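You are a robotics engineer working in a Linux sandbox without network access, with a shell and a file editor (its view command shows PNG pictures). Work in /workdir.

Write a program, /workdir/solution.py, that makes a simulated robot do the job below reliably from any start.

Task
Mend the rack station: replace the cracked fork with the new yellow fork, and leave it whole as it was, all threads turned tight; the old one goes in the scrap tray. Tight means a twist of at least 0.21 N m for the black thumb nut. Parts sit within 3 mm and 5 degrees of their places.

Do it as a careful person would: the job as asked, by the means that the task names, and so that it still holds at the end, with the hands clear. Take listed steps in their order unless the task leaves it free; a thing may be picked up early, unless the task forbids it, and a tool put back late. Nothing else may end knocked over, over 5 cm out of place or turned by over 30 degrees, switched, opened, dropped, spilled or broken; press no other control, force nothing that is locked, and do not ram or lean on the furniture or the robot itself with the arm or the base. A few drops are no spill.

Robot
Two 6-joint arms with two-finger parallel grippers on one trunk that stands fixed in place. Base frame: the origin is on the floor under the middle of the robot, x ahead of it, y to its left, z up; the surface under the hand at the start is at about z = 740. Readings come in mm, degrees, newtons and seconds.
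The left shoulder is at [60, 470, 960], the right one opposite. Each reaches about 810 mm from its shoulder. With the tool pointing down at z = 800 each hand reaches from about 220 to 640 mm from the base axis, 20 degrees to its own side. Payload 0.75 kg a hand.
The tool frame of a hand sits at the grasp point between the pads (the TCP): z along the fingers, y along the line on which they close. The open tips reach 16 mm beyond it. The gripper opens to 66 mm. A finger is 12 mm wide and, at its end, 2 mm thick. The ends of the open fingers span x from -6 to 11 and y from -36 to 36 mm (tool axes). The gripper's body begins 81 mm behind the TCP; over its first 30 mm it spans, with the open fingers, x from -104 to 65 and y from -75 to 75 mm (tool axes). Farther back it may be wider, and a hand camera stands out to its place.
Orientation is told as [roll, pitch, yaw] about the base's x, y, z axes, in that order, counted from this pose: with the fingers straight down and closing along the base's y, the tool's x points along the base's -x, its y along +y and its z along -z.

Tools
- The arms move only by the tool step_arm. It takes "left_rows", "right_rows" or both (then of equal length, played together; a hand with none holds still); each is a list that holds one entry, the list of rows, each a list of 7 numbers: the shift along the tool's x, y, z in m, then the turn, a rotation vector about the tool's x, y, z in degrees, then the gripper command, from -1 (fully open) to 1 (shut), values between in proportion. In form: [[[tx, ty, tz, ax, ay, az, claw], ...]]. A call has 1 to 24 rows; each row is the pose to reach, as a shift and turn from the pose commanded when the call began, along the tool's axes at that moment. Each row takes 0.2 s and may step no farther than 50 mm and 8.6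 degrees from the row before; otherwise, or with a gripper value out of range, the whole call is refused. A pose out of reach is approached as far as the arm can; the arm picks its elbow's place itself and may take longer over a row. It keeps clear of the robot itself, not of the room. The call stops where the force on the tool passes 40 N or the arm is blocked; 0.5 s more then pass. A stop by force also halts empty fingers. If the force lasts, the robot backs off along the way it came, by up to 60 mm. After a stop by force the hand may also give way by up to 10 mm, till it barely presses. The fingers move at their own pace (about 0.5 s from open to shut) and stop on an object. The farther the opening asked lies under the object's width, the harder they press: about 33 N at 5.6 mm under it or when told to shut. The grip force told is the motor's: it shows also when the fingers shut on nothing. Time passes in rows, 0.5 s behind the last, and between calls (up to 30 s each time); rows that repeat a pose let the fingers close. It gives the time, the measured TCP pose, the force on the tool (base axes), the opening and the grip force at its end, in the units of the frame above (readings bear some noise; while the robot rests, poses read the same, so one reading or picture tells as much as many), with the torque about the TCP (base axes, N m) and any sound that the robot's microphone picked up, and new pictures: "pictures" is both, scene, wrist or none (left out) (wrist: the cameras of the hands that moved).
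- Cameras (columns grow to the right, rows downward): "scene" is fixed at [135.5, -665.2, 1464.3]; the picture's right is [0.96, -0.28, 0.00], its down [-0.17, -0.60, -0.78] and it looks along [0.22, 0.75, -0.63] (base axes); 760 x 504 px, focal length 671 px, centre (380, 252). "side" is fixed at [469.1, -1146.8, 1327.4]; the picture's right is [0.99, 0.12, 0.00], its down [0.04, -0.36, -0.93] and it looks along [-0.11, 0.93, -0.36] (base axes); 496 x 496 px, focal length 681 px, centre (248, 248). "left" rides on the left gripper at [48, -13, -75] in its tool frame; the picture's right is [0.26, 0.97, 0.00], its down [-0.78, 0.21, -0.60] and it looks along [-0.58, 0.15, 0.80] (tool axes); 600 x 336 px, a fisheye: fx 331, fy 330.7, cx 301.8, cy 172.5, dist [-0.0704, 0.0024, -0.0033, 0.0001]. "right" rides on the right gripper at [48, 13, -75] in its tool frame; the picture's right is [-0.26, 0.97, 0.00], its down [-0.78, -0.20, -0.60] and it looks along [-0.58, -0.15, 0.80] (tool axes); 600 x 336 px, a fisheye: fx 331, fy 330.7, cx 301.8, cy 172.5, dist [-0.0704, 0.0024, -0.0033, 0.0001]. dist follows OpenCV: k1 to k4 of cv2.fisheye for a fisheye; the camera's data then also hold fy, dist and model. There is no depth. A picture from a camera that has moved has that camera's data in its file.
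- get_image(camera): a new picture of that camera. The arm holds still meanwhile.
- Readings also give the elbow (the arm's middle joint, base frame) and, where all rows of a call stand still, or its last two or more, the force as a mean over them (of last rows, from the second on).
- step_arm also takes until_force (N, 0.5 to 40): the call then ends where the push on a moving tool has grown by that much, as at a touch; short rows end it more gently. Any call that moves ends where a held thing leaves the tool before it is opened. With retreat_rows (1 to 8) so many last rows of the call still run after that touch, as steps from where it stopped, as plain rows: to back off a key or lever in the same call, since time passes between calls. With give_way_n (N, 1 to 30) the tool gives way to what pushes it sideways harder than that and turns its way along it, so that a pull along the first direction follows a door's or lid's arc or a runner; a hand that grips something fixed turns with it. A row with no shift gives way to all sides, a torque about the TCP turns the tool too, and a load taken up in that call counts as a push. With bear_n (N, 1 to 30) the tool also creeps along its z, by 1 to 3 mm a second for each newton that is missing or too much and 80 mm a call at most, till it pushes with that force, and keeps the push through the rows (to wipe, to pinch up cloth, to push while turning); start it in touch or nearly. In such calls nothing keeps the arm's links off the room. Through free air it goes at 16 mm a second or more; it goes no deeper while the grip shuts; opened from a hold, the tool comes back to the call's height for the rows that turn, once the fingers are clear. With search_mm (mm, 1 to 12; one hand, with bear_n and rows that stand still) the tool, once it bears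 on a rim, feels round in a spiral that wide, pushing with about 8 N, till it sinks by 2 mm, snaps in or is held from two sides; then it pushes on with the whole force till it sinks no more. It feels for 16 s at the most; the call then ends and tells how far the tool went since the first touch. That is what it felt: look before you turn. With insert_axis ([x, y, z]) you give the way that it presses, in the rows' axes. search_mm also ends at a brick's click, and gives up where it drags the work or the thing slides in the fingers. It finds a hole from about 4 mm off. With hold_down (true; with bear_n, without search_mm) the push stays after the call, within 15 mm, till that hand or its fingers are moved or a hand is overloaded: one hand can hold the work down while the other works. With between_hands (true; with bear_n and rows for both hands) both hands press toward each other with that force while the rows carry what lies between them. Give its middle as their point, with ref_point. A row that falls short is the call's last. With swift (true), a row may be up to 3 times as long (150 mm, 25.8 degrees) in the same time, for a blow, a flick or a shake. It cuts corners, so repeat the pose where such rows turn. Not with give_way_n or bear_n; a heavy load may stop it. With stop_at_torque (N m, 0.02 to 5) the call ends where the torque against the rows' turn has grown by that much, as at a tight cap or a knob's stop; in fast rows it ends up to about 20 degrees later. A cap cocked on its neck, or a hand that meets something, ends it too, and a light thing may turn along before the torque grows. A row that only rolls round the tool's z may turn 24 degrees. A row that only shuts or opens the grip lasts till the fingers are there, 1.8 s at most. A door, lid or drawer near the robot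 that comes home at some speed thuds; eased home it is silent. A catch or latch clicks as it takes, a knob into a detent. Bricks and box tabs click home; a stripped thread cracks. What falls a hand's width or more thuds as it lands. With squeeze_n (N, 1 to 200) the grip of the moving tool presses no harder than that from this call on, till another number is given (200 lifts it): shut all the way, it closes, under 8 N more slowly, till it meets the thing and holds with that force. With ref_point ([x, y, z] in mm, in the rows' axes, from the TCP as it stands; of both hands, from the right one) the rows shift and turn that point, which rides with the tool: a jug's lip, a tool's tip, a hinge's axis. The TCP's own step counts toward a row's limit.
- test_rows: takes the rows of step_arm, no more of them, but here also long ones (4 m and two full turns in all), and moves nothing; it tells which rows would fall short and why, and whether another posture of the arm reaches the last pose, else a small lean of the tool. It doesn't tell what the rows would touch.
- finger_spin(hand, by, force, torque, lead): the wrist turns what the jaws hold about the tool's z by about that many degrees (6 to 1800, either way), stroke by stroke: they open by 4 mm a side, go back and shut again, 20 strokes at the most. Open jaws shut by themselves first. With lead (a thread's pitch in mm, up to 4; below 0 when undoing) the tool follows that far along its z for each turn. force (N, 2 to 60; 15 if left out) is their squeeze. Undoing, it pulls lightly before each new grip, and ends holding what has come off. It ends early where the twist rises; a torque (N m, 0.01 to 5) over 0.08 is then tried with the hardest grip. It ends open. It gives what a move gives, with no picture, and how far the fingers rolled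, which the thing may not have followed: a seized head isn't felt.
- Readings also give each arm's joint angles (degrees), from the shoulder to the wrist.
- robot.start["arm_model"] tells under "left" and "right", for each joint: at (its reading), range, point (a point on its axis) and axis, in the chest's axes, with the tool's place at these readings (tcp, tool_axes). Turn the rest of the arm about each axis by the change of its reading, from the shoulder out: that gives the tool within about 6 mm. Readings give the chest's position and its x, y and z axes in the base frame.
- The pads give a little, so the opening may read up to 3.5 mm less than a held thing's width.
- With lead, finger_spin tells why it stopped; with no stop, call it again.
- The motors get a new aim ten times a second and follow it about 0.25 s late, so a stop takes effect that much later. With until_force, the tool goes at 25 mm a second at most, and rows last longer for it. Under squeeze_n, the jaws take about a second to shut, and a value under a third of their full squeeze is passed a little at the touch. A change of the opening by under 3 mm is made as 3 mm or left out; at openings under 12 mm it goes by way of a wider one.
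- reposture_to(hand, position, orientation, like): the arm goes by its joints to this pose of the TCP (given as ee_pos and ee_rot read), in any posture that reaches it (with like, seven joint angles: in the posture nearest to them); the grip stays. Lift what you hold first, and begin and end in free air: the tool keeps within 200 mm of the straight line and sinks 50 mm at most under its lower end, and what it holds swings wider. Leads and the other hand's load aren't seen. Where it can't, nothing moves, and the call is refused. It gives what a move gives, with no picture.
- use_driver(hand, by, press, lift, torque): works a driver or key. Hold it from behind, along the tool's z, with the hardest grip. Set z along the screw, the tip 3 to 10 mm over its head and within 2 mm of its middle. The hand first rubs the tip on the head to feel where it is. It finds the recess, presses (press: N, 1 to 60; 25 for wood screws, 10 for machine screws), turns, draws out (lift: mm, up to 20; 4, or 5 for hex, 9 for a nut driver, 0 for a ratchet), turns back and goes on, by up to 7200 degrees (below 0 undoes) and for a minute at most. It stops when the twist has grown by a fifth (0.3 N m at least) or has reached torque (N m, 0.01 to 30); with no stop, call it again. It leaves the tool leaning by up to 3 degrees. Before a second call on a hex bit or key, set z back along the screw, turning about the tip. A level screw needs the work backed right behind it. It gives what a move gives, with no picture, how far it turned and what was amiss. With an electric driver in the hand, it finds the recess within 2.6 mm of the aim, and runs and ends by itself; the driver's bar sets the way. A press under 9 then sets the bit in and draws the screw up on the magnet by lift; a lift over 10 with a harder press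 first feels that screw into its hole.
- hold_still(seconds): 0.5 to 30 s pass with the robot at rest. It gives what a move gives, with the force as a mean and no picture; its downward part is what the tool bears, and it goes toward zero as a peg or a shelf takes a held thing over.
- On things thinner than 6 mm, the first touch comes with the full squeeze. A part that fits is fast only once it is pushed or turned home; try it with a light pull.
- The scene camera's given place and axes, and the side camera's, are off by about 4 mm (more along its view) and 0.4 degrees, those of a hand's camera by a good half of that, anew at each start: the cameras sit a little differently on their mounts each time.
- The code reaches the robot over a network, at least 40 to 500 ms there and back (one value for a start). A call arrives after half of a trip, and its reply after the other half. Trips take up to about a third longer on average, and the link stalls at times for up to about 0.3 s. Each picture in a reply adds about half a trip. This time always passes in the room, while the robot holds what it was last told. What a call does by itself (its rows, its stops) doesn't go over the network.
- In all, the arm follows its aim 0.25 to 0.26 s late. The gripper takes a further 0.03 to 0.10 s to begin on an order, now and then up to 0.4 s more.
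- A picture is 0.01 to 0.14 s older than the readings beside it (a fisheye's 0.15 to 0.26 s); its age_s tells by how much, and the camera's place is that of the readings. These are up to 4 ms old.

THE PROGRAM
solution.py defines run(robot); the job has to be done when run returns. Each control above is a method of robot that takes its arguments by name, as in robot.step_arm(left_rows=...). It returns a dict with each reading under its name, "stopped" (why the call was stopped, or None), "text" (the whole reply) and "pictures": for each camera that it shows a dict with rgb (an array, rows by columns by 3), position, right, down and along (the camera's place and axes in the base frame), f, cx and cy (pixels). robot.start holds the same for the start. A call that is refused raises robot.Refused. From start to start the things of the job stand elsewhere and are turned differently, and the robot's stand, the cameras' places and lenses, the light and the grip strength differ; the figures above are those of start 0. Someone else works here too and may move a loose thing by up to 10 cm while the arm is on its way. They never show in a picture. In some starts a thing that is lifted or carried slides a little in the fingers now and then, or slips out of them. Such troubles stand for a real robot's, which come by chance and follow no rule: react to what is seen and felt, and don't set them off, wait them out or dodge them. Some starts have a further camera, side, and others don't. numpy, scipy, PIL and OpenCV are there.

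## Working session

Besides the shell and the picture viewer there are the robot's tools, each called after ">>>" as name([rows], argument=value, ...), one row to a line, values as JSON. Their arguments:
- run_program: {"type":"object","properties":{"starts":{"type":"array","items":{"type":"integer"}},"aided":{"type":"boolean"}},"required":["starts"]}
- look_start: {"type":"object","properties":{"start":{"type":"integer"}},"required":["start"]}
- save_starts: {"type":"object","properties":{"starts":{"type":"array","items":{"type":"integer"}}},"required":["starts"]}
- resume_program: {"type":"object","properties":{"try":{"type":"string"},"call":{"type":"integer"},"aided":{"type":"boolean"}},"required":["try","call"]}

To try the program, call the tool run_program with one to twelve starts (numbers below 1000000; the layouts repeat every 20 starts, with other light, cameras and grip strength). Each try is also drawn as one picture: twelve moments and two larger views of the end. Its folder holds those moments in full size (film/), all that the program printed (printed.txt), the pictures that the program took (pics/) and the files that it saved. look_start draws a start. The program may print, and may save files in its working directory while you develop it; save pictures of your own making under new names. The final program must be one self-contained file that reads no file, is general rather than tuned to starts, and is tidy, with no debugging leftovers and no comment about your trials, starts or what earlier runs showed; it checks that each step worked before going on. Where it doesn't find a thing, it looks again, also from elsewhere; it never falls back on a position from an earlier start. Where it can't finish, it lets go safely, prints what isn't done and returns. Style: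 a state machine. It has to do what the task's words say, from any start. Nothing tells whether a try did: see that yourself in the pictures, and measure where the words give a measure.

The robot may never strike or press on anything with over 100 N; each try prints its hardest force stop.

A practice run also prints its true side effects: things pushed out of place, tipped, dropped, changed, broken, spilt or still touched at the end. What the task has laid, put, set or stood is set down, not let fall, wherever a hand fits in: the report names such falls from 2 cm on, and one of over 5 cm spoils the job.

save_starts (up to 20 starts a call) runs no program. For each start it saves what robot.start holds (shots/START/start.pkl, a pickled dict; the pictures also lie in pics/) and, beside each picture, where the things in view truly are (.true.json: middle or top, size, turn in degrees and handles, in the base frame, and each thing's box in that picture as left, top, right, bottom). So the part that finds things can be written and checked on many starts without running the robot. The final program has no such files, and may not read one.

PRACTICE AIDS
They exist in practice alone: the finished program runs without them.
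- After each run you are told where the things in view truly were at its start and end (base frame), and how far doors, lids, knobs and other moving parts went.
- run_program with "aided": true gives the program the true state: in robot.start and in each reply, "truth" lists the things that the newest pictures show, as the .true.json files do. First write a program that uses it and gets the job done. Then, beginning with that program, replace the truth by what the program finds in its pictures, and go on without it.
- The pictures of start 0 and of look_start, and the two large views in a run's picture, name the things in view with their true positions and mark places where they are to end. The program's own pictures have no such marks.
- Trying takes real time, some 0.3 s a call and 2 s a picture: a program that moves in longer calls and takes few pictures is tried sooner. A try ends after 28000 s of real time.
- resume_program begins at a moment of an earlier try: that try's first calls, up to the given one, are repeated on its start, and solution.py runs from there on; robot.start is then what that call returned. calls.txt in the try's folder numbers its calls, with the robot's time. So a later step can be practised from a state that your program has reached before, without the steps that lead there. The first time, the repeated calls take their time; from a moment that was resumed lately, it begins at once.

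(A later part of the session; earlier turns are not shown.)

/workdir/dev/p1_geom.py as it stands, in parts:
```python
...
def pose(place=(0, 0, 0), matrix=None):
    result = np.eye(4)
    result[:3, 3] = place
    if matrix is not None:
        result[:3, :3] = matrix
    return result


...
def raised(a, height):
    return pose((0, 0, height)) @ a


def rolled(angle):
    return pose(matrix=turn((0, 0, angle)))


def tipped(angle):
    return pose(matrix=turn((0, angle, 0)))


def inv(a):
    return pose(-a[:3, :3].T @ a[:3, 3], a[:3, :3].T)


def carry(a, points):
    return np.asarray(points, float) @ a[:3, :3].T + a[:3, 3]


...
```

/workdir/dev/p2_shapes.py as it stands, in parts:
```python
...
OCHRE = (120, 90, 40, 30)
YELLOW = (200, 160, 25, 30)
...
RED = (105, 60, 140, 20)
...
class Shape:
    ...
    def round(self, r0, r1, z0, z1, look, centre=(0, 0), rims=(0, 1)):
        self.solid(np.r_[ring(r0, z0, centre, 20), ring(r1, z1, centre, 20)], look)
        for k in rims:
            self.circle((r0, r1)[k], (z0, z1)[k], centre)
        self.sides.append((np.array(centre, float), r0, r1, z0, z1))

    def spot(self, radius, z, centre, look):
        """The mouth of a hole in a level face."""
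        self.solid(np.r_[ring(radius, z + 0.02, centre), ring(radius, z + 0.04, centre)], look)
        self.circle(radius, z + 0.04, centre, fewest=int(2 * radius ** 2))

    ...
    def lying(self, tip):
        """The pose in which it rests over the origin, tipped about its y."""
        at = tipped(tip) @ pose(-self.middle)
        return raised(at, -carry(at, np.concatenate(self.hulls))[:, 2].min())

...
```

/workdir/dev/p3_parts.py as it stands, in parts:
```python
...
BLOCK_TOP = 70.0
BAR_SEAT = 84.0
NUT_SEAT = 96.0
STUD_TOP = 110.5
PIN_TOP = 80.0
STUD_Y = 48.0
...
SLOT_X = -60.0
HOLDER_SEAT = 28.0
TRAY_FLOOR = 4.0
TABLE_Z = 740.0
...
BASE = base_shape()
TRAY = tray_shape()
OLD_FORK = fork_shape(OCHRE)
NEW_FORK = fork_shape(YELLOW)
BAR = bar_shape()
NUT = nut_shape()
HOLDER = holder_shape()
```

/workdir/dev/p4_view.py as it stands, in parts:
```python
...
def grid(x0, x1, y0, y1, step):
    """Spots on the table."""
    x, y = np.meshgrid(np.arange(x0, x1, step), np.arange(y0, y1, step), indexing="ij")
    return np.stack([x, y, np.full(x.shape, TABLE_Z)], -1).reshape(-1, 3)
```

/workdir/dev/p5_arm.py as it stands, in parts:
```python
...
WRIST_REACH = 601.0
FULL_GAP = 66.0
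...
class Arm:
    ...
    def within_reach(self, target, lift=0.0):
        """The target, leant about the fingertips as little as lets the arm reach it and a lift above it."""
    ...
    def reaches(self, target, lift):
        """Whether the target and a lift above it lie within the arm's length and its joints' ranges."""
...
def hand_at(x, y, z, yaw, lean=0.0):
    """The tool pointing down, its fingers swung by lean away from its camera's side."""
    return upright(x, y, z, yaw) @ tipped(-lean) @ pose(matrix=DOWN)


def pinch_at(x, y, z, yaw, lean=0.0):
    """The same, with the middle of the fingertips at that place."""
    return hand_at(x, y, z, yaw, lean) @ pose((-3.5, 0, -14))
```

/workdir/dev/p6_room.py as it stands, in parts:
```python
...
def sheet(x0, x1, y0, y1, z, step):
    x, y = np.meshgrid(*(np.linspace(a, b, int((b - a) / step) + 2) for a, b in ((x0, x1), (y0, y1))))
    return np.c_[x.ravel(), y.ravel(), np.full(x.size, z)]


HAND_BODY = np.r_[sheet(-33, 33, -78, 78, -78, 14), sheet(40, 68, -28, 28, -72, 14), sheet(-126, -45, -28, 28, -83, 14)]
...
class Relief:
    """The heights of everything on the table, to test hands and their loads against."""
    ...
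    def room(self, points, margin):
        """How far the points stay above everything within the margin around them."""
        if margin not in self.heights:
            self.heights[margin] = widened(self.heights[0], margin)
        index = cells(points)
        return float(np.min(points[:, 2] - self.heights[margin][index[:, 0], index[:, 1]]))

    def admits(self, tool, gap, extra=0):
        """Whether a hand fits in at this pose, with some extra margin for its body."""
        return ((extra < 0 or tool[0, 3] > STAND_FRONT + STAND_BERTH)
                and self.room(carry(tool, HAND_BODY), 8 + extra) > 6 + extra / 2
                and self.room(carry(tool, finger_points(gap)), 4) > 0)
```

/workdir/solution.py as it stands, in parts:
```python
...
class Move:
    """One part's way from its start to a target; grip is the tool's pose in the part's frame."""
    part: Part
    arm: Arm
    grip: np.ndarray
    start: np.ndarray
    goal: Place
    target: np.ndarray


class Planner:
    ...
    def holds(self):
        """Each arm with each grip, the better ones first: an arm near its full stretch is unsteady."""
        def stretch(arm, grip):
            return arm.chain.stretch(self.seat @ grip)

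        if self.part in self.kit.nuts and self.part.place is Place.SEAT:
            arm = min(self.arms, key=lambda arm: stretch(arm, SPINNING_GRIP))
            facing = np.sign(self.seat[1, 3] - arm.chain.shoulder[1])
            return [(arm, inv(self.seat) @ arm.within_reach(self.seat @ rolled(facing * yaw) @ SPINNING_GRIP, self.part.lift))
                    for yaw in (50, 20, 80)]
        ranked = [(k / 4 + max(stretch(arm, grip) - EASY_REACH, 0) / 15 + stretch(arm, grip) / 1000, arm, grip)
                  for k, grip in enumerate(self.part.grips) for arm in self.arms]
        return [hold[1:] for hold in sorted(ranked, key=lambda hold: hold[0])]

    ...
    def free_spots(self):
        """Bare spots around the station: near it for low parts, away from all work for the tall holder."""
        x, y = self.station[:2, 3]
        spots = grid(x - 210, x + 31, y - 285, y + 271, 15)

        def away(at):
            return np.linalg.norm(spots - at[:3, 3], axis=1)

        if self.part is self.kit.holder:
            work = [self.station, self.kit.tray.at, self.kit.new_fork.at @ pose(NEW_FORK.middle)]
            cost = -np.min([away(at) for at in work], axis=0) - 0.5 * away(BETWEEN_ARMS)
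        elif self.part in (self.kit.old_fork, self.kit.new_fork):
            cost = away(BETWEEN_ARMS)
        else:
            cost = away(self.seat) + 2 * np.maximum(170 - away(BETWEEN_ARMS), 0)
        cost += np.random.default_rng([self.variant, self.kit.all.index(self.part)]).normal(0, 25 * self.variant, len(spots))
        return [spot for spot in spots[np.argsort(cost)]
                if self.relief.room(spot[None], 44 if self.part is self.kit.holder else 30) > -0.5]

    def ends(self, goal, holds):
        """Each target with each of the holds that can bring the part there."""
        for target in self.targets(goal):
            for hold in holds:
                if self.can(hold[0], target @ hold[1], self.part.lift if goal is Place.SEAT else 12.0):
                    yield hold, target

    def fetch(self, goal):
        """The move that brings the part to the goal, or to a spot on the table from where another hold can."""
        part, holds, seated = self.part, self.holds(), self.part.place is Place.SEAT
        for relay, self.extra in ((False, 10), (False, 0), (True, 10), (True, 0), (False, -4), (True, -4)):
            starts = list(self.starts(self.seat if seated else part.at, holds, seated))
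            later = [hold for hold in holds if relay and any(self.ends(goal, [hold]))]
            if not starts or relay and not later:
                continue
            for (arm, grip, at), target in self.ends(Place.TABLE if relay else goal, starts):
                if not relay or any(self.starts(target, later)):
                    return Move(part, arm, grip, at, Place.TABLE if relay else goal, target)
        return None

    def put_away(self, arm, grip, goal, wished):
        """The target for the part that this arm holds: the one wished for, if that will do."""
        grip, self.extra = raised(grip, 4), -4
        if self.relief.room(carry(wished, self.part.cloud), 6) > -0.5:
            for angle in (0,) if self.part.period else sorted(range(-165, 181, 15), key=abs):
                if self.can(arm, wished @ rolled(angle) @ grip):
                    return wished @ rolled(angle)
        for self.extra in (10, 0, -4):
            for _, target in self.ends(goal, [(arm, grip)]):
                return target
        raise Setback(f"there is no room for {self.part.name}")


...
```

```bash
cd /workdir && mkdir -p dev/bak && cp dev/p*.py dev/rec.py dev/bak/ && cat > dev/p65_kit.py <<'EOF'
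# --------------------------------------------------------------------------
# The loose parts
# --------------------------------------------------------------------------

Place = Enum("Place", "SEAT TABLE TRAY HAND ASTRAY LOST")


class Setback(Exception):
    """A step has not worked out."""


class DeadEnd(Setback):
    """A step has failed in a way that another try will hardly mend."""


@dataclass(eq=False)
class Part:
    """A loose thing: what is known of its kind, and where it is believed to be."""
    name: str
    shape: Shape
    period: int = 360           # the turn after which it looks the same; zero if it is round
    tint: tuple = None
    seat: np.ndarray = None     # its pose in the station's frame
    lead: float = 0.0           # the height over its seat at which it meets its pins or studs
    rest: float = 0.0           # the height over its seat at which it lies until it is screwed down
    width: float = 0.0
    opening: float = FULL_GAP
    grips: list = ()            # poses of the tool in its frame, the better ones first
    pinches: list = ()          # more of them, for when it has gone astray
    lies: tuple = (0,)          # the tips at which it may come to lie after a fall, the likelier ones first
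    lays: tuple = (0,)          # the tips at which it may be laid down, each a step farther from upright
    sames: list = ()            # its own turns that cannot be told apart
    twins: list = ()            # its own turns that only a close look tells apart
    place: Place = Place.LOST
    at: np.ndarray = None
    tight: bool = True
    run_down: bool = True
    failures: int = 0

    @property
    def cloud(self):
        return self.shape.points[::3]

    @property
    def group(self):
        return [(self.shape, pose())]

    @property
    def top(self):
        return self.shape.points[:, 2].max()

    @property
    def lift(self):
        """How far it must rise from its seat to come free."""
        return self.lead + 8

    def middle(self, at=None):
        return carry(self.at if at is None else at, self.shape.middle)

    def jaws(self, grip):
        """Its width in this grip, and the opening that goes around it."""
        return (self.top, self.top + 12) if abs(grip[2, 1]) > 0.7 else (self.width, self.opening)

    def alike(self, at):
        """Of the poses that look the same as this one: the one most like its last, if possible top side up."""
        last = pose() if self.at is None else self.at
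        poses = [at] + [at @ same for same in self.sames]
        return max(poses, key=lambda at: 3 * at[2, 2] + np.sum(at[:3, :3] * last[:3, :3]))


def flipped(height):
    """Upside down in the room between zero and this height."""
    return raised(tipped(180), height)


def fork_part(name, shape, tint):
    grips = [hand_at(-18, 0, 20, 0, 20), hand_at(-22, 0, 18.5, 180, -18), hand_at(-28, 0, 19, 0),
             hand_at(-30, 0, 19, 180), hand_at(-16, 0, 20, 0, 32), hand_at(-20, 0, 20, 180, 20),
             hand_at(-20, 0, 18.5, 0, -18)]
    grips += [pinch_at(x, 0, 5.3, yaw, lean) for x, lean, yaw in product((-24, -42), (10, -8), (0, 180))]
    pinches = [pinch_at(x, 0, 6.5, yaw, lean) for x, yaw, lean in product((-20, -45, 10), (0, 180), range(0, 360, 10))]
    return Part(name, shape, tint=tint, seat=pose((0, 0, BLOCK_TOP)), lead=PIN_TOP - BLOCK_TOP, width=55.0,
                grips=grips, pinches=pinches, lies=(0, 90, 180, 35, -35, 140, -140), lays=(0, 90, 180),
                twins=[flipped(12) @ rolled(180)])


def bar_part():
    grips = [pinch_at(0, 5 * side, 6.3, -90 * side, lean) for lean, side in product((0, 14, 28, -12), (1, -1))]
    pinches = [inv(BAR.lying(tip)) @ pinch_at(0, y, 13 if tip else 6.3, yaw, lean)
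               for tip, y, yaw, lean in product((0, 90, -90), (0, 25, -25), (90, -90), (0, 20, -20, 40))]
    return Part("the clamp bar", BAR, 180, seat=pose((0, 0, BAR_SEAT)), lead=STUD_TOP - BAR_SEAT, width=23.6,
                opening=40.0, grips=grips, pinches=pinches, lies=(0, 90), lays=(0, 50, -50),
                sames=[rolled(180), flipped(12), flipped(12) @ rolled(180)])


def nut_part(name, side):
    grips = [pinch_at(0, 0, 12, way * yaw, lean) for yaw, lean, way in product((50, 20, 80), (0, 24), (1, -1))]
    pinches = [pinch_at(0, 0, z, yaw, lean) for z, yaw, lean in product((12, 10), (0, 180), range(0, 360, 6))]
    return Part(name, NUT, 0, seat=pose((0, side * STUD_Y, NUT_SEAT)), lead=STUD_TOP - NUT_SEAT, rest=8.0, width=28.6,
                opening=44.0, grips=grips, pinches=pinches, lies=(0, 90, 180, 42), lays=(0, 15, 95, 180),
                twins=[flipped(26.1)])


def holder_part():
    grips = [pinch_at(0, 0, 62.5, way * yaw, lean) for yaw, lean, way in product((60, 30, 90, 0, 135), (0, 20), (1, -1))]
    pinches = [pinch_at(0, 0, 65, yaw, way * lean)
               for yaw, lean, way in product(range(0, 360, 15), range(30, 80, 8), (1, -1))]
    return Part("the tool holder", HOLDER, 180, seat=pose((SLOT_X, 0, HOLDER_SEAT)), width=29.5, grips=grips,
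                pinches=pinches, lies=(0, 90, 105), sames=[rolled(180)],
                twins=[rolled(angle) for angle in range(15, 180, 15)])


class Kit:
    """All loose things of the job."""

    def __init__(self):
        self.tray = Part("the scrap tray", TRAY, 180, RED, sames=[rolled(180)])
        self.old_fork = fork_part("the cracked fork", OLD_FORK, OCHRE)
        self.new_fork = fork_part("the yellow fork", NEW_FORK, YELLOW)
        self.bar = bar_part()
        self.nuts = [nut_part("the right nut", -1), nut_part("the left nut", 1)]
        self.holder = holder_part()
        self.all = [self.old_fork, self.new_fork, self.bar, *self.nuts, self.holder, self.tray]

    def those(self, *places):
        return [part for part in self.all if part.place in places]

    def things(self, *but):
        return [(part.shape, part.at) for part in self.those(Place.SEAT, Place.TABLE, Place.TRAY, Place.ASTRAY)
                if part not in but]

    def undone(self):
        """The parts that are not where they belong, each with its goal, in the order of the work."""
        goals = [(part, Place.SEAT) for part in (self.new_fork, self.bar, *self.nuts[::-1], self.holder)]
        return [(part, goal) for part, goal in [(self.old_fork, Place.TRAY), *goals] if part.place is not goal]

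    def nut_to_turn(self):
        """Over the new fork and the bar: a nut that only lies on its stud, else the higher loose one if both are on."""
        if not self.new_fork.place is self.bar.place is Place.SEAT:
            return None
        loose = [nut for nut in self.nuts if nut.place is Place.SEAT and not nut.tight]
        if not all(nut.place is Place.SEAT for nut in self.nuts):
            loose = [nut for nut in loose if not nut.run_down]
        return max(loose, key=lambda nut: nut.at[2, 3], default=None)

    def need(self):
        """The part that has to move next and its goal, or None. What covers an empty seat has to come off first."""
        covers = []
        if self.new_fork.place is not Place.SEAT:
            covers = [self.holder, *self.nuts, self.bar]
        elif self.bar.place is not Place.SEAT:
            covers = self.nuts
        needs = [(part, Place.TABLE) for part in covers if part.place is Place.SEAT] + self.undone()
        return needs[0] if needs else None


EOF
cat > dev/p7_plan.py <<'EOF'
# --------------------------------------------------------------------------
# The choice of arm, grip and place for each move
# --------------------------------------------------------------------------

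BETWEEN_ARMS = pose((320, 0, TABLE_Z))
EASY_REACH = 550.0
SPINNING_GRIP = hand_at(0, 0, 25, 0)
ALL_TURNS = sorted(range(-165, 181, 15), key=abs)
RIGHTS_ITSELF = 55


@dataclass
class Move:
    """One part's way from its start to a target; grip is the tool's pose in the part's frame."""
    part: Part
    arm: Arm
    grip: np.ndarray
    start: np.ndarray
    goal: Place
    target: np.ndarray
    lay: float = None           # for a part that has gone astray, the tip at which it is laid down

    @property
    def width(self):
        return self.part.jaws(self.grip)[0]

    @property
    def opening(self):
        return self.part.jaws(self.grip)[1]


def headroom(tool):
    """How high the hand's body stays over the table, less for a hand that leans sideways."""
    return carry(tool, HAND_BODY)[:, 2].min() - TABLE_Z


class Planner:
    """Finds a way for one part among all the others. Variants and repeated failures shuffle the choices."""

    def __init__(self, part, kit, arms, station, ground, variant=0):
        self.part, self.kit, self.arms, self.station, self.variant = part, kit, arms, station, variant
        self.relief = Relief(ground, [(BASE, station)] + kit.things(part))
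        self.seat = station @ part.seat
        self.unease = min(max(part.failures - 1, 0), 3)
        self.extra = 0

    def dice(self, count):
        return np.random.default_rng([self.variant, self.kit.all.index(self.part), self.part.failures]).normal(size=count)

    def ranked(self, choices, costs, shuffle):
        """The choices by rising cost, each cost off by chance by about shuffle."""
        return [choices[k] for k in np.argsort(costs + shuffle * self.dice(len(choices)), kind="stable")]

    def can(self, arm, at, grip, lift=12.0):
        """Whether the arm can hold the part so at this pose, and lift it."""
        tool = at @ grip
        return (arm.chain.stretch(tool) < WRIST_REACH + 25 and self.relief.admits(tool, self.part.jaws(grip)[1], self.extra)
                and arm.reaches(tool, lift))

    def holds(self):
        """Each arm with each grip, the better ones first: an arm near its full stretch is unsteady."""
        def stretch(arm, grip):
            return arm.chain.stretch(self.seat @ grip)

        if self.part.shape is NUT and self.part.place is Place.SEAT:
            arm = min(self.arms, key=lambda arm: stretch(arm, SPINNING_GRIP))
            facing = np.sign(self.seat[1, 3] - arm.chain.shoulder[1])
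            tools = [self.seat @ rolled(facing * yaw) @ SPINNING_GRIP for yaw in (50, 20, 80)]
            return [(arm, inv(self.seat) @ arm.within_reach(tool, self.part.lift)) for tool in tools]
        holds = [(arm, grip) for grip in self.part.grips for arm in self.arms]
        stretches = np.array([stretch(*hold) for hold in holds])
        costs = np.arange(len(holds)) // 2 / 4 + np.maximum(stretches - EASY_REACH, 0) / 15 + stretches / 1000
        return self.ranked(holds, costs, self.unease)

    def starts(self, at, holds, seated=False):
        """The holds that can take the part at this pose, each with that pose as a round part is turned for it."""
        poses = [at] if self.part.period or seated else [at @ rolled(angle) for angle in ALL_TURNS]
        poses.sort(key=lambda at: round(abs(at[2, 1]), 1))
        for arm, grip in holds:
            for at in poses:
                if self.can(arm, at, grip, self.part.lift if seated else 12.0):
                    yield arm, grip, at
                    break

    def targets(self, goal, tip):
        """The poses that the part may be put in, tipped by so much, the better ones first."""
        part = self.part
        if goal is Place.SEAT:
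            return [self.seat]
        if goal is Place.TRAY:
            spots, margin = carry(self.kit.tray.at, sheet(-36, 36, -16, 16, TRAY_FLOOR, 9)), 8
            spots = self.ranked(spots, np.linalg.norm(spots - self.kit.tray.at[:3, 3], axis=1), 10 * self.unease)
        else:
            spots, margin = self.free_spots(), 16 + self.extra
        heading = np.degrees(np.arctan2(-part.at[0, 1], part.at[1, 1]))
        turns = ALL_TURNS[:1 if part.shape is HOLDER and part.place is Place.SEAT else None]
        turned = [rolled(heading + angle) @ part.shape.lying(tip) for angle in turns]
        clouds = [carry(at, part.cloud) for at in turned]
        return (pose(spot) @ at for spot in spots for at, cloud in zip(turned, clouds)
                if self.relief.room(cloud + spot, margin) > -0.5)

    def free_spots(self):
        """Bare spots around the station: near it for low parts, away from all work for the tall holder."""
        x, y = self.station[:2, 3]
        spots = grid(x - 210, x + 31, y - 285, y + 271, 15)

        def away(at):
            return np.linalg.norm(spots - at[:3, 3], axis=1)

        if self.part.shape is HOLDER:
            work = [self.station, self.kit.tray.at, pose(self.kit.new_fork.middle())]
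            costs = -np.min([away(at) for at in work], axis=0) - 0.5 * away(BETWEEN_ARMS)
        elif self.part.shape in (OLD_FORK, NEW_FORK):
            costs = away(BETWEEN_ARMS)
        else:
            costs = away(self.seat) + 2 * np.maximum(170 - away(BETWEEN_ARMS), 0)
        return [spot for spot in self.ranked(spots, costs, 25 * (self.variant + self.unease))
                if self.relief.room(spot[None], 44 if self.part.shape is HOLDER else 30) > -0.5]

    def ends(self, goal, holds, tip=0):
        """Each target with each of the holds that can bring the part there."""
        for target in self.targets(goal, tip) if holds else ():
            for hold in holds:
                if self.can(hold[0], target, hold[1], self.part.lift if goal is Place.SEAT else 12.0):
                    yield hold, target

    def fetch(self, goal):
        """The move that brings the part to the goal, or to a spot on the table from where another hold can."""
        part, holds, seated = self.part, self.holds(), self.part.place is Place.SEAT
        for relay, self.extra in ((False, 10), (False, 0), (True, 10), (True, 0), (False, -4), (True, -4)):
            starts = list(self.starts(self.seat if seated else part.at, holds, seated))
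            later = [hold for hold in holds if relay and any(self.ends(goal, [hold]))]
            if relay and not later:
                continue
            for (arm, grip, at), target in self.ends(Place.TABLE if relay else goal, starts):
                if not relay or any(self.starts(target, later)):
                    return Move(part, arm, grip, at, Place.TABLE if relay else goal, target)
        return None

    def tipping_holds(self, at, tip):
        """The holds that keep the hand off the table at this pose and at that tip, the roomier ones first."""
        part = self.part
        lie, grips = raised(part.shape.lying(tip), TABLE_Z), part.grips + part.pinches
        poses = [at] if part.period else [at @ rolled(angle) for angle in ALL_TURNS]
        rooms = np.array([min(headroom(lie @ grip), max(headroom(at @ grip) for at in poses)) for grip in grips])
        choices = self.ranked(list(zip(grips, rooms)), -rooms, 5 * self.unease)
        return [(arm, grip) for grip, room in choices if room > 4 for arm in self.arms]

    def righting(self):
        """The move that lays a part that has gone astray upright, else so that one more move can tip it further."""
        part = self.part
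        aims = [(Place.TRAY, tip, None) for tip in (0, 180) if part.shape is OLD_FORK]
        aims += [(Place.TABLE, tip, nearer if tip > RIGHTS_ITSELF else None)
                 for tip, nearer in zip(part.lays, (0, *part.lays))]
        for goal, tip, nearer in aims:
            holds = self.tipping_holds(part.at, tip)
            later = [] if nearer is None else self.tipping_holds(raised(part.shape.lying(tip), TABLE_Z), nearer)[:12]
            for self.extra in (10, 0, -4):
                starts = list(islice(self.starts(part.at, holds), 12))
                for (arm, grip, at), target in islice(self.ends(goal, starts, tip), 0, 3000, 1 if nearer is None else 7):
                    if nearer is None or any(self.starts(target, later)):
                        return Move(part, arm, grip, at, goal, target, tip)
        return None

    def put_away(self, move, grip):
        """The target for the part as it is held: the move's own, if that will do."""
        wished, self.extra = move.target, -4
        grip = inv(wished) @ raised(wished @ grip, 4)
        if self.relief.room(carry(wished, self.part.cloud), 6) > -0.5:
            for _, _, target in self.starts(wished, [(move.arm, grip)]):
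                return target
        for self.extra in (10, 0, -4):
            for _, target in self.ends(move.goal, [(move.arm, grip)], move.lay or 0):
                return target
        raise Setback(f"there is no room for {self.part.name}")


def rehearse(kit, arms, station, ground, variant, first=None):
    """Plays the rest of the job through in thought, after a first need if given: the moves, and whether they end it."""
    states = [(part.place, part.at) for part in kit.all]
    moves, need = [], first or kit.need()
    while need and len(moves) < 16:
        move = Planner(need[0], kit, arms, station, ground, variant).fetch(need[1])
        if move is None:
            break
        moves.append(move)
        move.part.place, move.part.at = move.goal, move.target
        need = kit.need()
    for part, (place, at) in zip(kit.all, states):
        part.place, part.at = place, at
    return moves, need is None


def next_move(kit, arms, station, ground):
    """The move that rights the topmost stray part; else the first of a way that ends the job, or gets farthest."""
    for part in sorted(kit.those(Place.ASTRAY), key=lambda part: -part.middle()[2]):
        move = Planner(part, kit, arms, station, ground).righting()
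        if move:
            return move
    nut = kit.nut_to_turn()
    first = (nut, Place.SEAT) if nut else None
    parked = [part for part in (kit.holder, kit.bar, *kit.nuts) if part.place is Place.TABLE]
    trials = [(variant, first) for variant in range(6)]
    trials += [(variant, (part, Place.TABLE)) for variant in (1, 3) for part in parked]
    best = []
    for variant, opening in trials:
        moves, whole = rehearse(kit, arms, station, ground, variant, opening)
        if whole:
            return moves[0]
        if opening == first and len(moves) > len(best):
            best = moves
    if best:
        return best[0]
    part = (first or kit.need())[0]
    move = Planner(part, kit, arms, station, ground).righting() if part.place is Place.TABLE else None
    if move is None:
        raise DeadEnd(f"no hand can move {part.name}")
    return move


EOF
cat dev/base.py dev/dry.py; cat dev/xdrop1.py; sed -n 1,60p dev/samp.py; cat dev/sev.py
```

```text
exec(open('/workdir/dev/model0.py').read()); exec(open('/workdir/dev/p3_parts.py').read()); exec(open('/workdir/dev/p5_arm.py').read())
def log(run):
    import glob
    return pickle.load(open(sorted(glob.glob('/workdir/runs/%s*/log.pkl'%run))[0],'rb'))
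class Fake:
    def __init__(s,start): s.start=start
def replay(L,side):
    """yields index, arm (absorbed), commanded joints"""
    a=Arm(Fake(L[0][2]),side)
    for i,(n,k,r) in enumerate(L):
        if n=='step_arm' and side+'_rows' in k:
            row=np.array(k[side+'_rows'][0][-1]); a.aim=a.aim@pose(row[:3]*1000,turn(row[3:6])); a.absorb(r)
            yield i,a,a.chain.solve(a.aim,a.joints),r
SEATS=dict(fork=(OLD_FORK,pose((0,0,70))),bar=(BAR,pose((0,0,84))),left=(NUT,pose((0,48,96))),right=(NUT,pose((0,-48,96))),holder=(HOLDER,pose((-60,0,28))))
def sights(L,verbose=False):
    """replays the KF; yields index, arm, view, seats, station pose, fit, correction"""
    tr={t['name']:t for t in L[0][2]['truth']}; c=tr['clamp bar']['centre']; S=upright(c[0],c[1],740)
    want=dict(fork=('cracked fork',(-30,0,77)),bar=('clamp bar',(0,0,90)),left=('black thumb nut',(0,48,105)),right=('black thumb nut',(0,-48,105)),holder=('empty tool holder',(-60,0,91)))
    seats=dict(SEATS); F=Fake(L[0][2]); arms={h:Arm(F,h) for h in ('left','right')}
    for i,(n,k,r) in enumerate(L):
        if 'left_ee_pos' in r:
            for a in arms.values(): a.absorb(r)
        if n=='get_image' and k['camera'] in arms:
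            a=arms[k['camera']]; F.get_image=lambda camera:r
            for key,(name,p) in want.items():
                d=[np.linalg.norm(t['centre']-carry(S,p)) for t in r['truth'] if t['name']==name]
                if key in seats and d and min(d)>1.8 and (name!='black thumb nut' or min(d)<60 or len(d)==2): del seats[key]
            v=a.look(); t0=a.tool; at,f=a.sight(v,[(BASE,pose())]+list(seats.values()),S,least=.35)
            yield i,a,v,dict(seats),S,f,between(t0,a.tool)
exec(open('/workdir/dev/p6_room.py').read())
def truths(things):
    d={t['name']:t for t in things}; r={}
    c=d['clamp bar']['centre']; r['S']=upright(c[0],c[1],740)
    t=d['yellow fork']; r['F']=upright(*t['centre'][:2],740,t['yaw']+90)@pose((30,0,0))
    t=d['scrap tray']; r['T']=upright(*t['centre'][:2],740,t['yaw']+90)
    return r
exec(open('/workdir/dev/p7_plan.py').read()); exec(open('/workdir/dev/p75_find.py').read())
def calls(run,side,a,b,src=None):
    """commanded vs measured, for calls a..b"""
    L=log(run); st=pickle.load(open(sorted(__import__('glob').glob('/workdir/runs/%s*/snaps.pkl'%run))[0],'rb'))['start']; arm=Arm(Fake(st),side); n0=min(i for i,e in enumerate(L) if e is not None)
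    if n0: arm.aim=job_at(src or run,n0)[0].arms[side=='right'].aim
    for i,e in enumerate(L):
        if e is None: continue
        n,k,r=e
        if n=='step_arm' and side+'_rows' in k:
            row=np.array(k[side+'_rows'][0][-1]); arm.aim=arm.aim@pose(row[:3]*1000,turn(row[3:6])); arm.absorb(r); aim=arm.aim
            if r['stopped'] or 'out of reach' in r['text']: arm.aim=arm.read
            if a<=i<=b: yield i,arm,aim,k,r
def job_at(run,call):
    """the Job as at the last snapshot before call, with the arms' readings of that call"""
    import glob
    g=dict(globals()); 
    if 'Job' not in g:
        exec(open('/workdir/dev/p8_job.py').read(),globals())
        src=open('/workdir/dev/rec.py').read(); import io as _io; globals().update(_io=_io,_pk=pickle)
        exec(src[src.index('def _objects'):src.index('def _state')],globals())
    old=pickle.load(open(sorted(glob.glob('/workdir/runs/%s*/snaps.pkl'%run))[0],'rb')); k=max(c for c in old['snaps'] if c<=call)
    F=Fake(old['start']); J=Job(F); _restore(J,old['snaps'][k][1]); L=log(run)
    for i in range(k+1,call+1):
        if 'left_ee_pos' in L[i][2]:
            for a in J.arms: a.absorb(L[i][2])
    F.get_image=lambda camera:L[call][2]
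    return J,old['snaps'][k][0]
exec(open('/workdir/dev/base.py').read())
import time,json,glob
def dry(n,rng=None,show=None):
    st=pickle.load(open(f'shots/{n}/start.pkl','rb')); tr=truths(json.load(open(sorted(glob.glob(f'shots/{n}/pics/*scene.true.json'))[0]))['things'])
    arms=[Arm(Fake(st),s) for s in ('left','right')]; S=tr['S']; k=Kit()
    for p in k.all:
        if p.seat is not None: p.place,p.at=Place.SEAT,S@p.seat
    k.new_fork.place,k.new_fork.at=Place.TABLE,tr['F']; k.tray.place,k.tray.at=Place.TABLE,tr['T']
    L=carry(inv(S),CELLS); foot=50 if n==7 else 80
    bare=(L[...,0]>-236)&(L[...,1]<296)&(L[...,1]>-335)&((L[...,0]<foot)|(np.abs(L[...,1])>260))
    inward=CELL*cv2.distanceTransform((~bare).astype(np.uint8),cv2.DIST_L2,5)
    g=(740+~bare*np.minimum(6+1.4*inward,np.where(L[...,0]>40,270,45))).astype(np.float32); g[CELLS[...,0]<180]=840
    if rng is not None:
        for _ in range(100):
            at=nudge(tr['F'],np.r_[rng.uniform(-70,70,2),0,0,0,rng.uniform(-180,180)])
            if Relief(g,[(BASE,S)]+k.things(k.new_fork)).room(carry(at,k.new_fork.cloud),12)>-.5: k.new_fork.at=at; break
    Z=Place.SEAT; out=[]; t0=time.time()
    for v in range(8):
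        moves,whole=rehearse(k,arms,S,g,v)
        if whole: break
    for m in moves:
        p=m.part; gi=[i for i,q in enumerate(p.grips) if np.allclose(q,m.grip)]
        out.append('%s%s%s%s'%(p.name.split()[1][:2],m.arm.side[0].upper(),gi[0] if gi else '~%.0f'%tilt_of(m.grip),'' if m.goal is Z else '(%d,%d)'%tuple((inv(S)@m.target)[:2,3])))
    print(n,'v%d'%v,'%.0fs'%(time.time()-t0),' '.join(out),'' if whole else '!!! %s %.0f'%((inv(S)@k.new_fork.at@pose((-30,0,0)))[:2,3],yaw_of(k.new_fork.at)))
if __name__=='__main__':
    for n in range(20): dry(n,np.random.default_rng(int(sys.argv[1])*100+n) if len(sys.argv)>1 else None)
SEED=1
def EXP(J):
    arm_drop(J,span=(15,230)); state=State.SURVEY; samples=[]; wild=False
    def belief(p,t):
        at=inv(J.S0)@upright(*t['centre'],t['yaw']+90)@pose(-p.shape.middle); p.at=J.station@at; p.place=Place.TRAY if p is J.kit.old_fork else Place.TABLE
    while True:
        if state is State.CHOOSE and J.kit.new_fork.place is Place.SEAT or state in(State.RETIRE,State.DONE) or J.setbacks>8: break
        if state is State.SEARCH:
            p=[q for q in J.kit.all if q.place is Place.LOST][0]; last=p.at; s=dict(part=p.name,last=last,station=J.station,S0=J.S0,ground=J.ground,views=[],known=[(q.name,q.place.name,q.at) for q in J.kit.all])
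            def keep(kind,view,camera): s['views'].append((kind,REC.n,camera,[(k,a) for k,a in []]))
            for a in J.arms: J.park(a)
            v=View(J.robot.get_image(camera='scene')['pictures']['scene']); keep('scene',v,v.told); T=list(REC.last['truth'])
            for a in J.arms: keep('park',J.look(a),a.tool@a.mount); T+=REC.last['truth']
            spot=np.r_[carry(last,p.shape.middle)[:2],760]
            for v,c in islice(J.close_sights(spot,260,0,880),1): keep('wide',v,c); T+=REC.last['truth']
            c=[t for t in T if t['name']==_TN[_nm(J,p.shape)]]
            if p in J.kit.nuts:
                o=J.kit.nuts[p is J.kit.nuts[0]]; c=[t for t in c if np.linalg.norm(carry(J.S0@inv(J.station)@o.at,o.shape.middle)-t['centre'])>12]
            if not c: say('  RESULT',p.name,'not seen'); print(p.name[4:],'not seen'); break
            t=c[-1]; s['truth']=t; s['all']=T; say('  RESULT',p.name,'from',carry(inv(J.station)@last,p.shape.middle).astype(int),_odd(J))
            for q in J.kit.all:
                c=[u for u in T if u['name']==_TN[_nm(J,q.shape)]]
                if q is not p and q not in J.kit.nuts and c and np.linalg.norm(carry(J.S0@inv(J.station)@q.at,q.shape.middle)-c[-1]['centre'])>15: belief(q,c[-1]); wild=True
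            belief(p,t); spot=carry(p.at,p.shape.middle); p.place=Place.LOST
            if spot[2]<700: break
            for v,c in islice(J.close_sights(spot,180,28,spot[2]+(62 if p is J.kit.holder else 25)),2): keep('near',v,c)
            belief(p,t); samples.append(s); _pk.dump(samples,open('samples.pkl','wb'))
            if t['tilt']>3 and t['centre'][2]>775 and p is not J.kit.holder or p is J.kit.new_fork or wild: break
            state=State.CHOOSE; continue
        try: state=getattr(J,state.name.lower())()
        except Setback as e: J.setbacks+=1; state=State.RECOVER
MAX_SETBACKS=20
exec(open('/workdir/dev/base.py').read()); exec(open('/workdir/dev/p8_job.py').read())
import glob,time
TN={'the cracked fork':'cracked fork','the yellow fork':'yellow fork','the clamp bar':'clamp bar','the right nut':'black thumb nut','the left nut':'black thumb nut','the tool holder':'empty tool holder','the scrap tray':'scrap tray'}
def build():
    out=[]
    for f in sorted(glob.glob('/workdir/runs/03[789]*/samples.pkl')+glob.glob('/workdir/runs/04*/samples.pkl')):
        run=f.split('/')[-2]; L=log(run); J=Job(Fake(L[0][2]))
        for s in pickle.load(open(f,'rb')):
            vs=[]
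            for kind,n,cam,_ in s['views']:
                (h,p),=L[n][2]['pictures'].items(); gap=[e[2][h+'_finger_gap'] for e in L[:n+1] if h+'_finger_gap' in e[2]]
                vs.append((kind,n,cam,p,None if h=='scene' else (J.arms[h=='right'].mount,gap[-1])))
            s['views']=vs; s['run']=run; s['ground']=s['ground'].astype(np.float16); out.append(s)
    pickle.dump(out,open('/workdir/dev/samples.pkl','wb'))
def samples(): return pickle.load(open('/workdir/dev/samples.pkl','rb'))
def setup(s):
    J=Job.__new__(Job); J.kit=Kit(); J.station=s['station']; J.ground=s['ground'].astype(np.float32); J.move=None
    for p,(n,pl,at) in zip(J.kit.all,s['known']): p.place,p.at=Place[pl],at
    V={}
    for kind,n,cam,p,m in s['views']:
        v=View(p); v.n=n
        if m: v.blockers=[(sh,inv(m[0])@pl) for sh,pl in fingers(m[1])]
        V.setdefault(kind,[]).append((v,cam))
    return J,[p for p in J.kit.all if p.name==s['part']][0],V
def true_mid(s,t=None): return carry(s['station']@inv(s['S0']),(t or s['truth'])['centre'])
def tip_of(at): return float(np.degrees(np.arccos(np.clip(at[2,2],-1,1))))
if sys.argv[0].endswith('samp.py'):
    build()
    for i,s in enumerate(samples()): print(i,s['run'],s['part'],carry(inv(s['S0']),s['truth']['centre']).astype(int),int(s['truth']['tilt']),[v[1] for v in s['views'] if v[0]=='near'])
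import sys; exec(open('/workdir/dev/samp.py').read())
from multiprocessing import Pool
S=samples()
def one(i):
    s=S[i]; J,p,V=setup(s); F=Finder(p,J.kit,J.station); t0=time.time(); m=true_mid(s)
    flat=F.identify(pose(m+np.random.default_rng(i).normal(0,6,3)-p.shape.middle),V['near']); loose=[]
    def d(e): return '%.2f tip %3.0f err %4.1f'%(e[0],tip_of(e[1]),np.linalg.norm(carry(e[1],p.shape.middle)-m))
    if p.shape is HOLDER and s['truth']['tilt']<3:
        ty=s['truth']['yaw']+90; return '%d yaw %s'%(i,[('%.2f'%e[0],round(wrap(yaw_of(e[1])-ty,180))) for e in flat[:7]]),[flat[0][1]]
    rival=[e for e in flat if abs(tip_of(e[1])-tip_of(flat[0][1]))>30]
    return '%2d %-7s true %3d | flat %s | rival %s %s| %.0fs'%(i,p.name.split()[-1],s['truth']['tilt'],d(flat[0]) if flat else '-',d(rival[0]) if rival else '-','' if flat and abs(wrap(tip_of(flat[0][1])-s['truth']['tilt'],180 if p.shape is BAR else 360))<12 else 'BAD',time.time()-t0),[e[1] for e in flat[:1]+loose[:1]]
if __name__=='__main__':
    cv2.setNumThreads(1); idx=[int(a) for a in sys.argv[1:]] or range(len(S)); R={}
    for i,(l,r) in zip(idx,Pool(2).imap(one,idx)): print(l,flush=True); R[i]=r
    pickle.dump(R,open('/workdir/dev/sev.pkl','wb'))
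```

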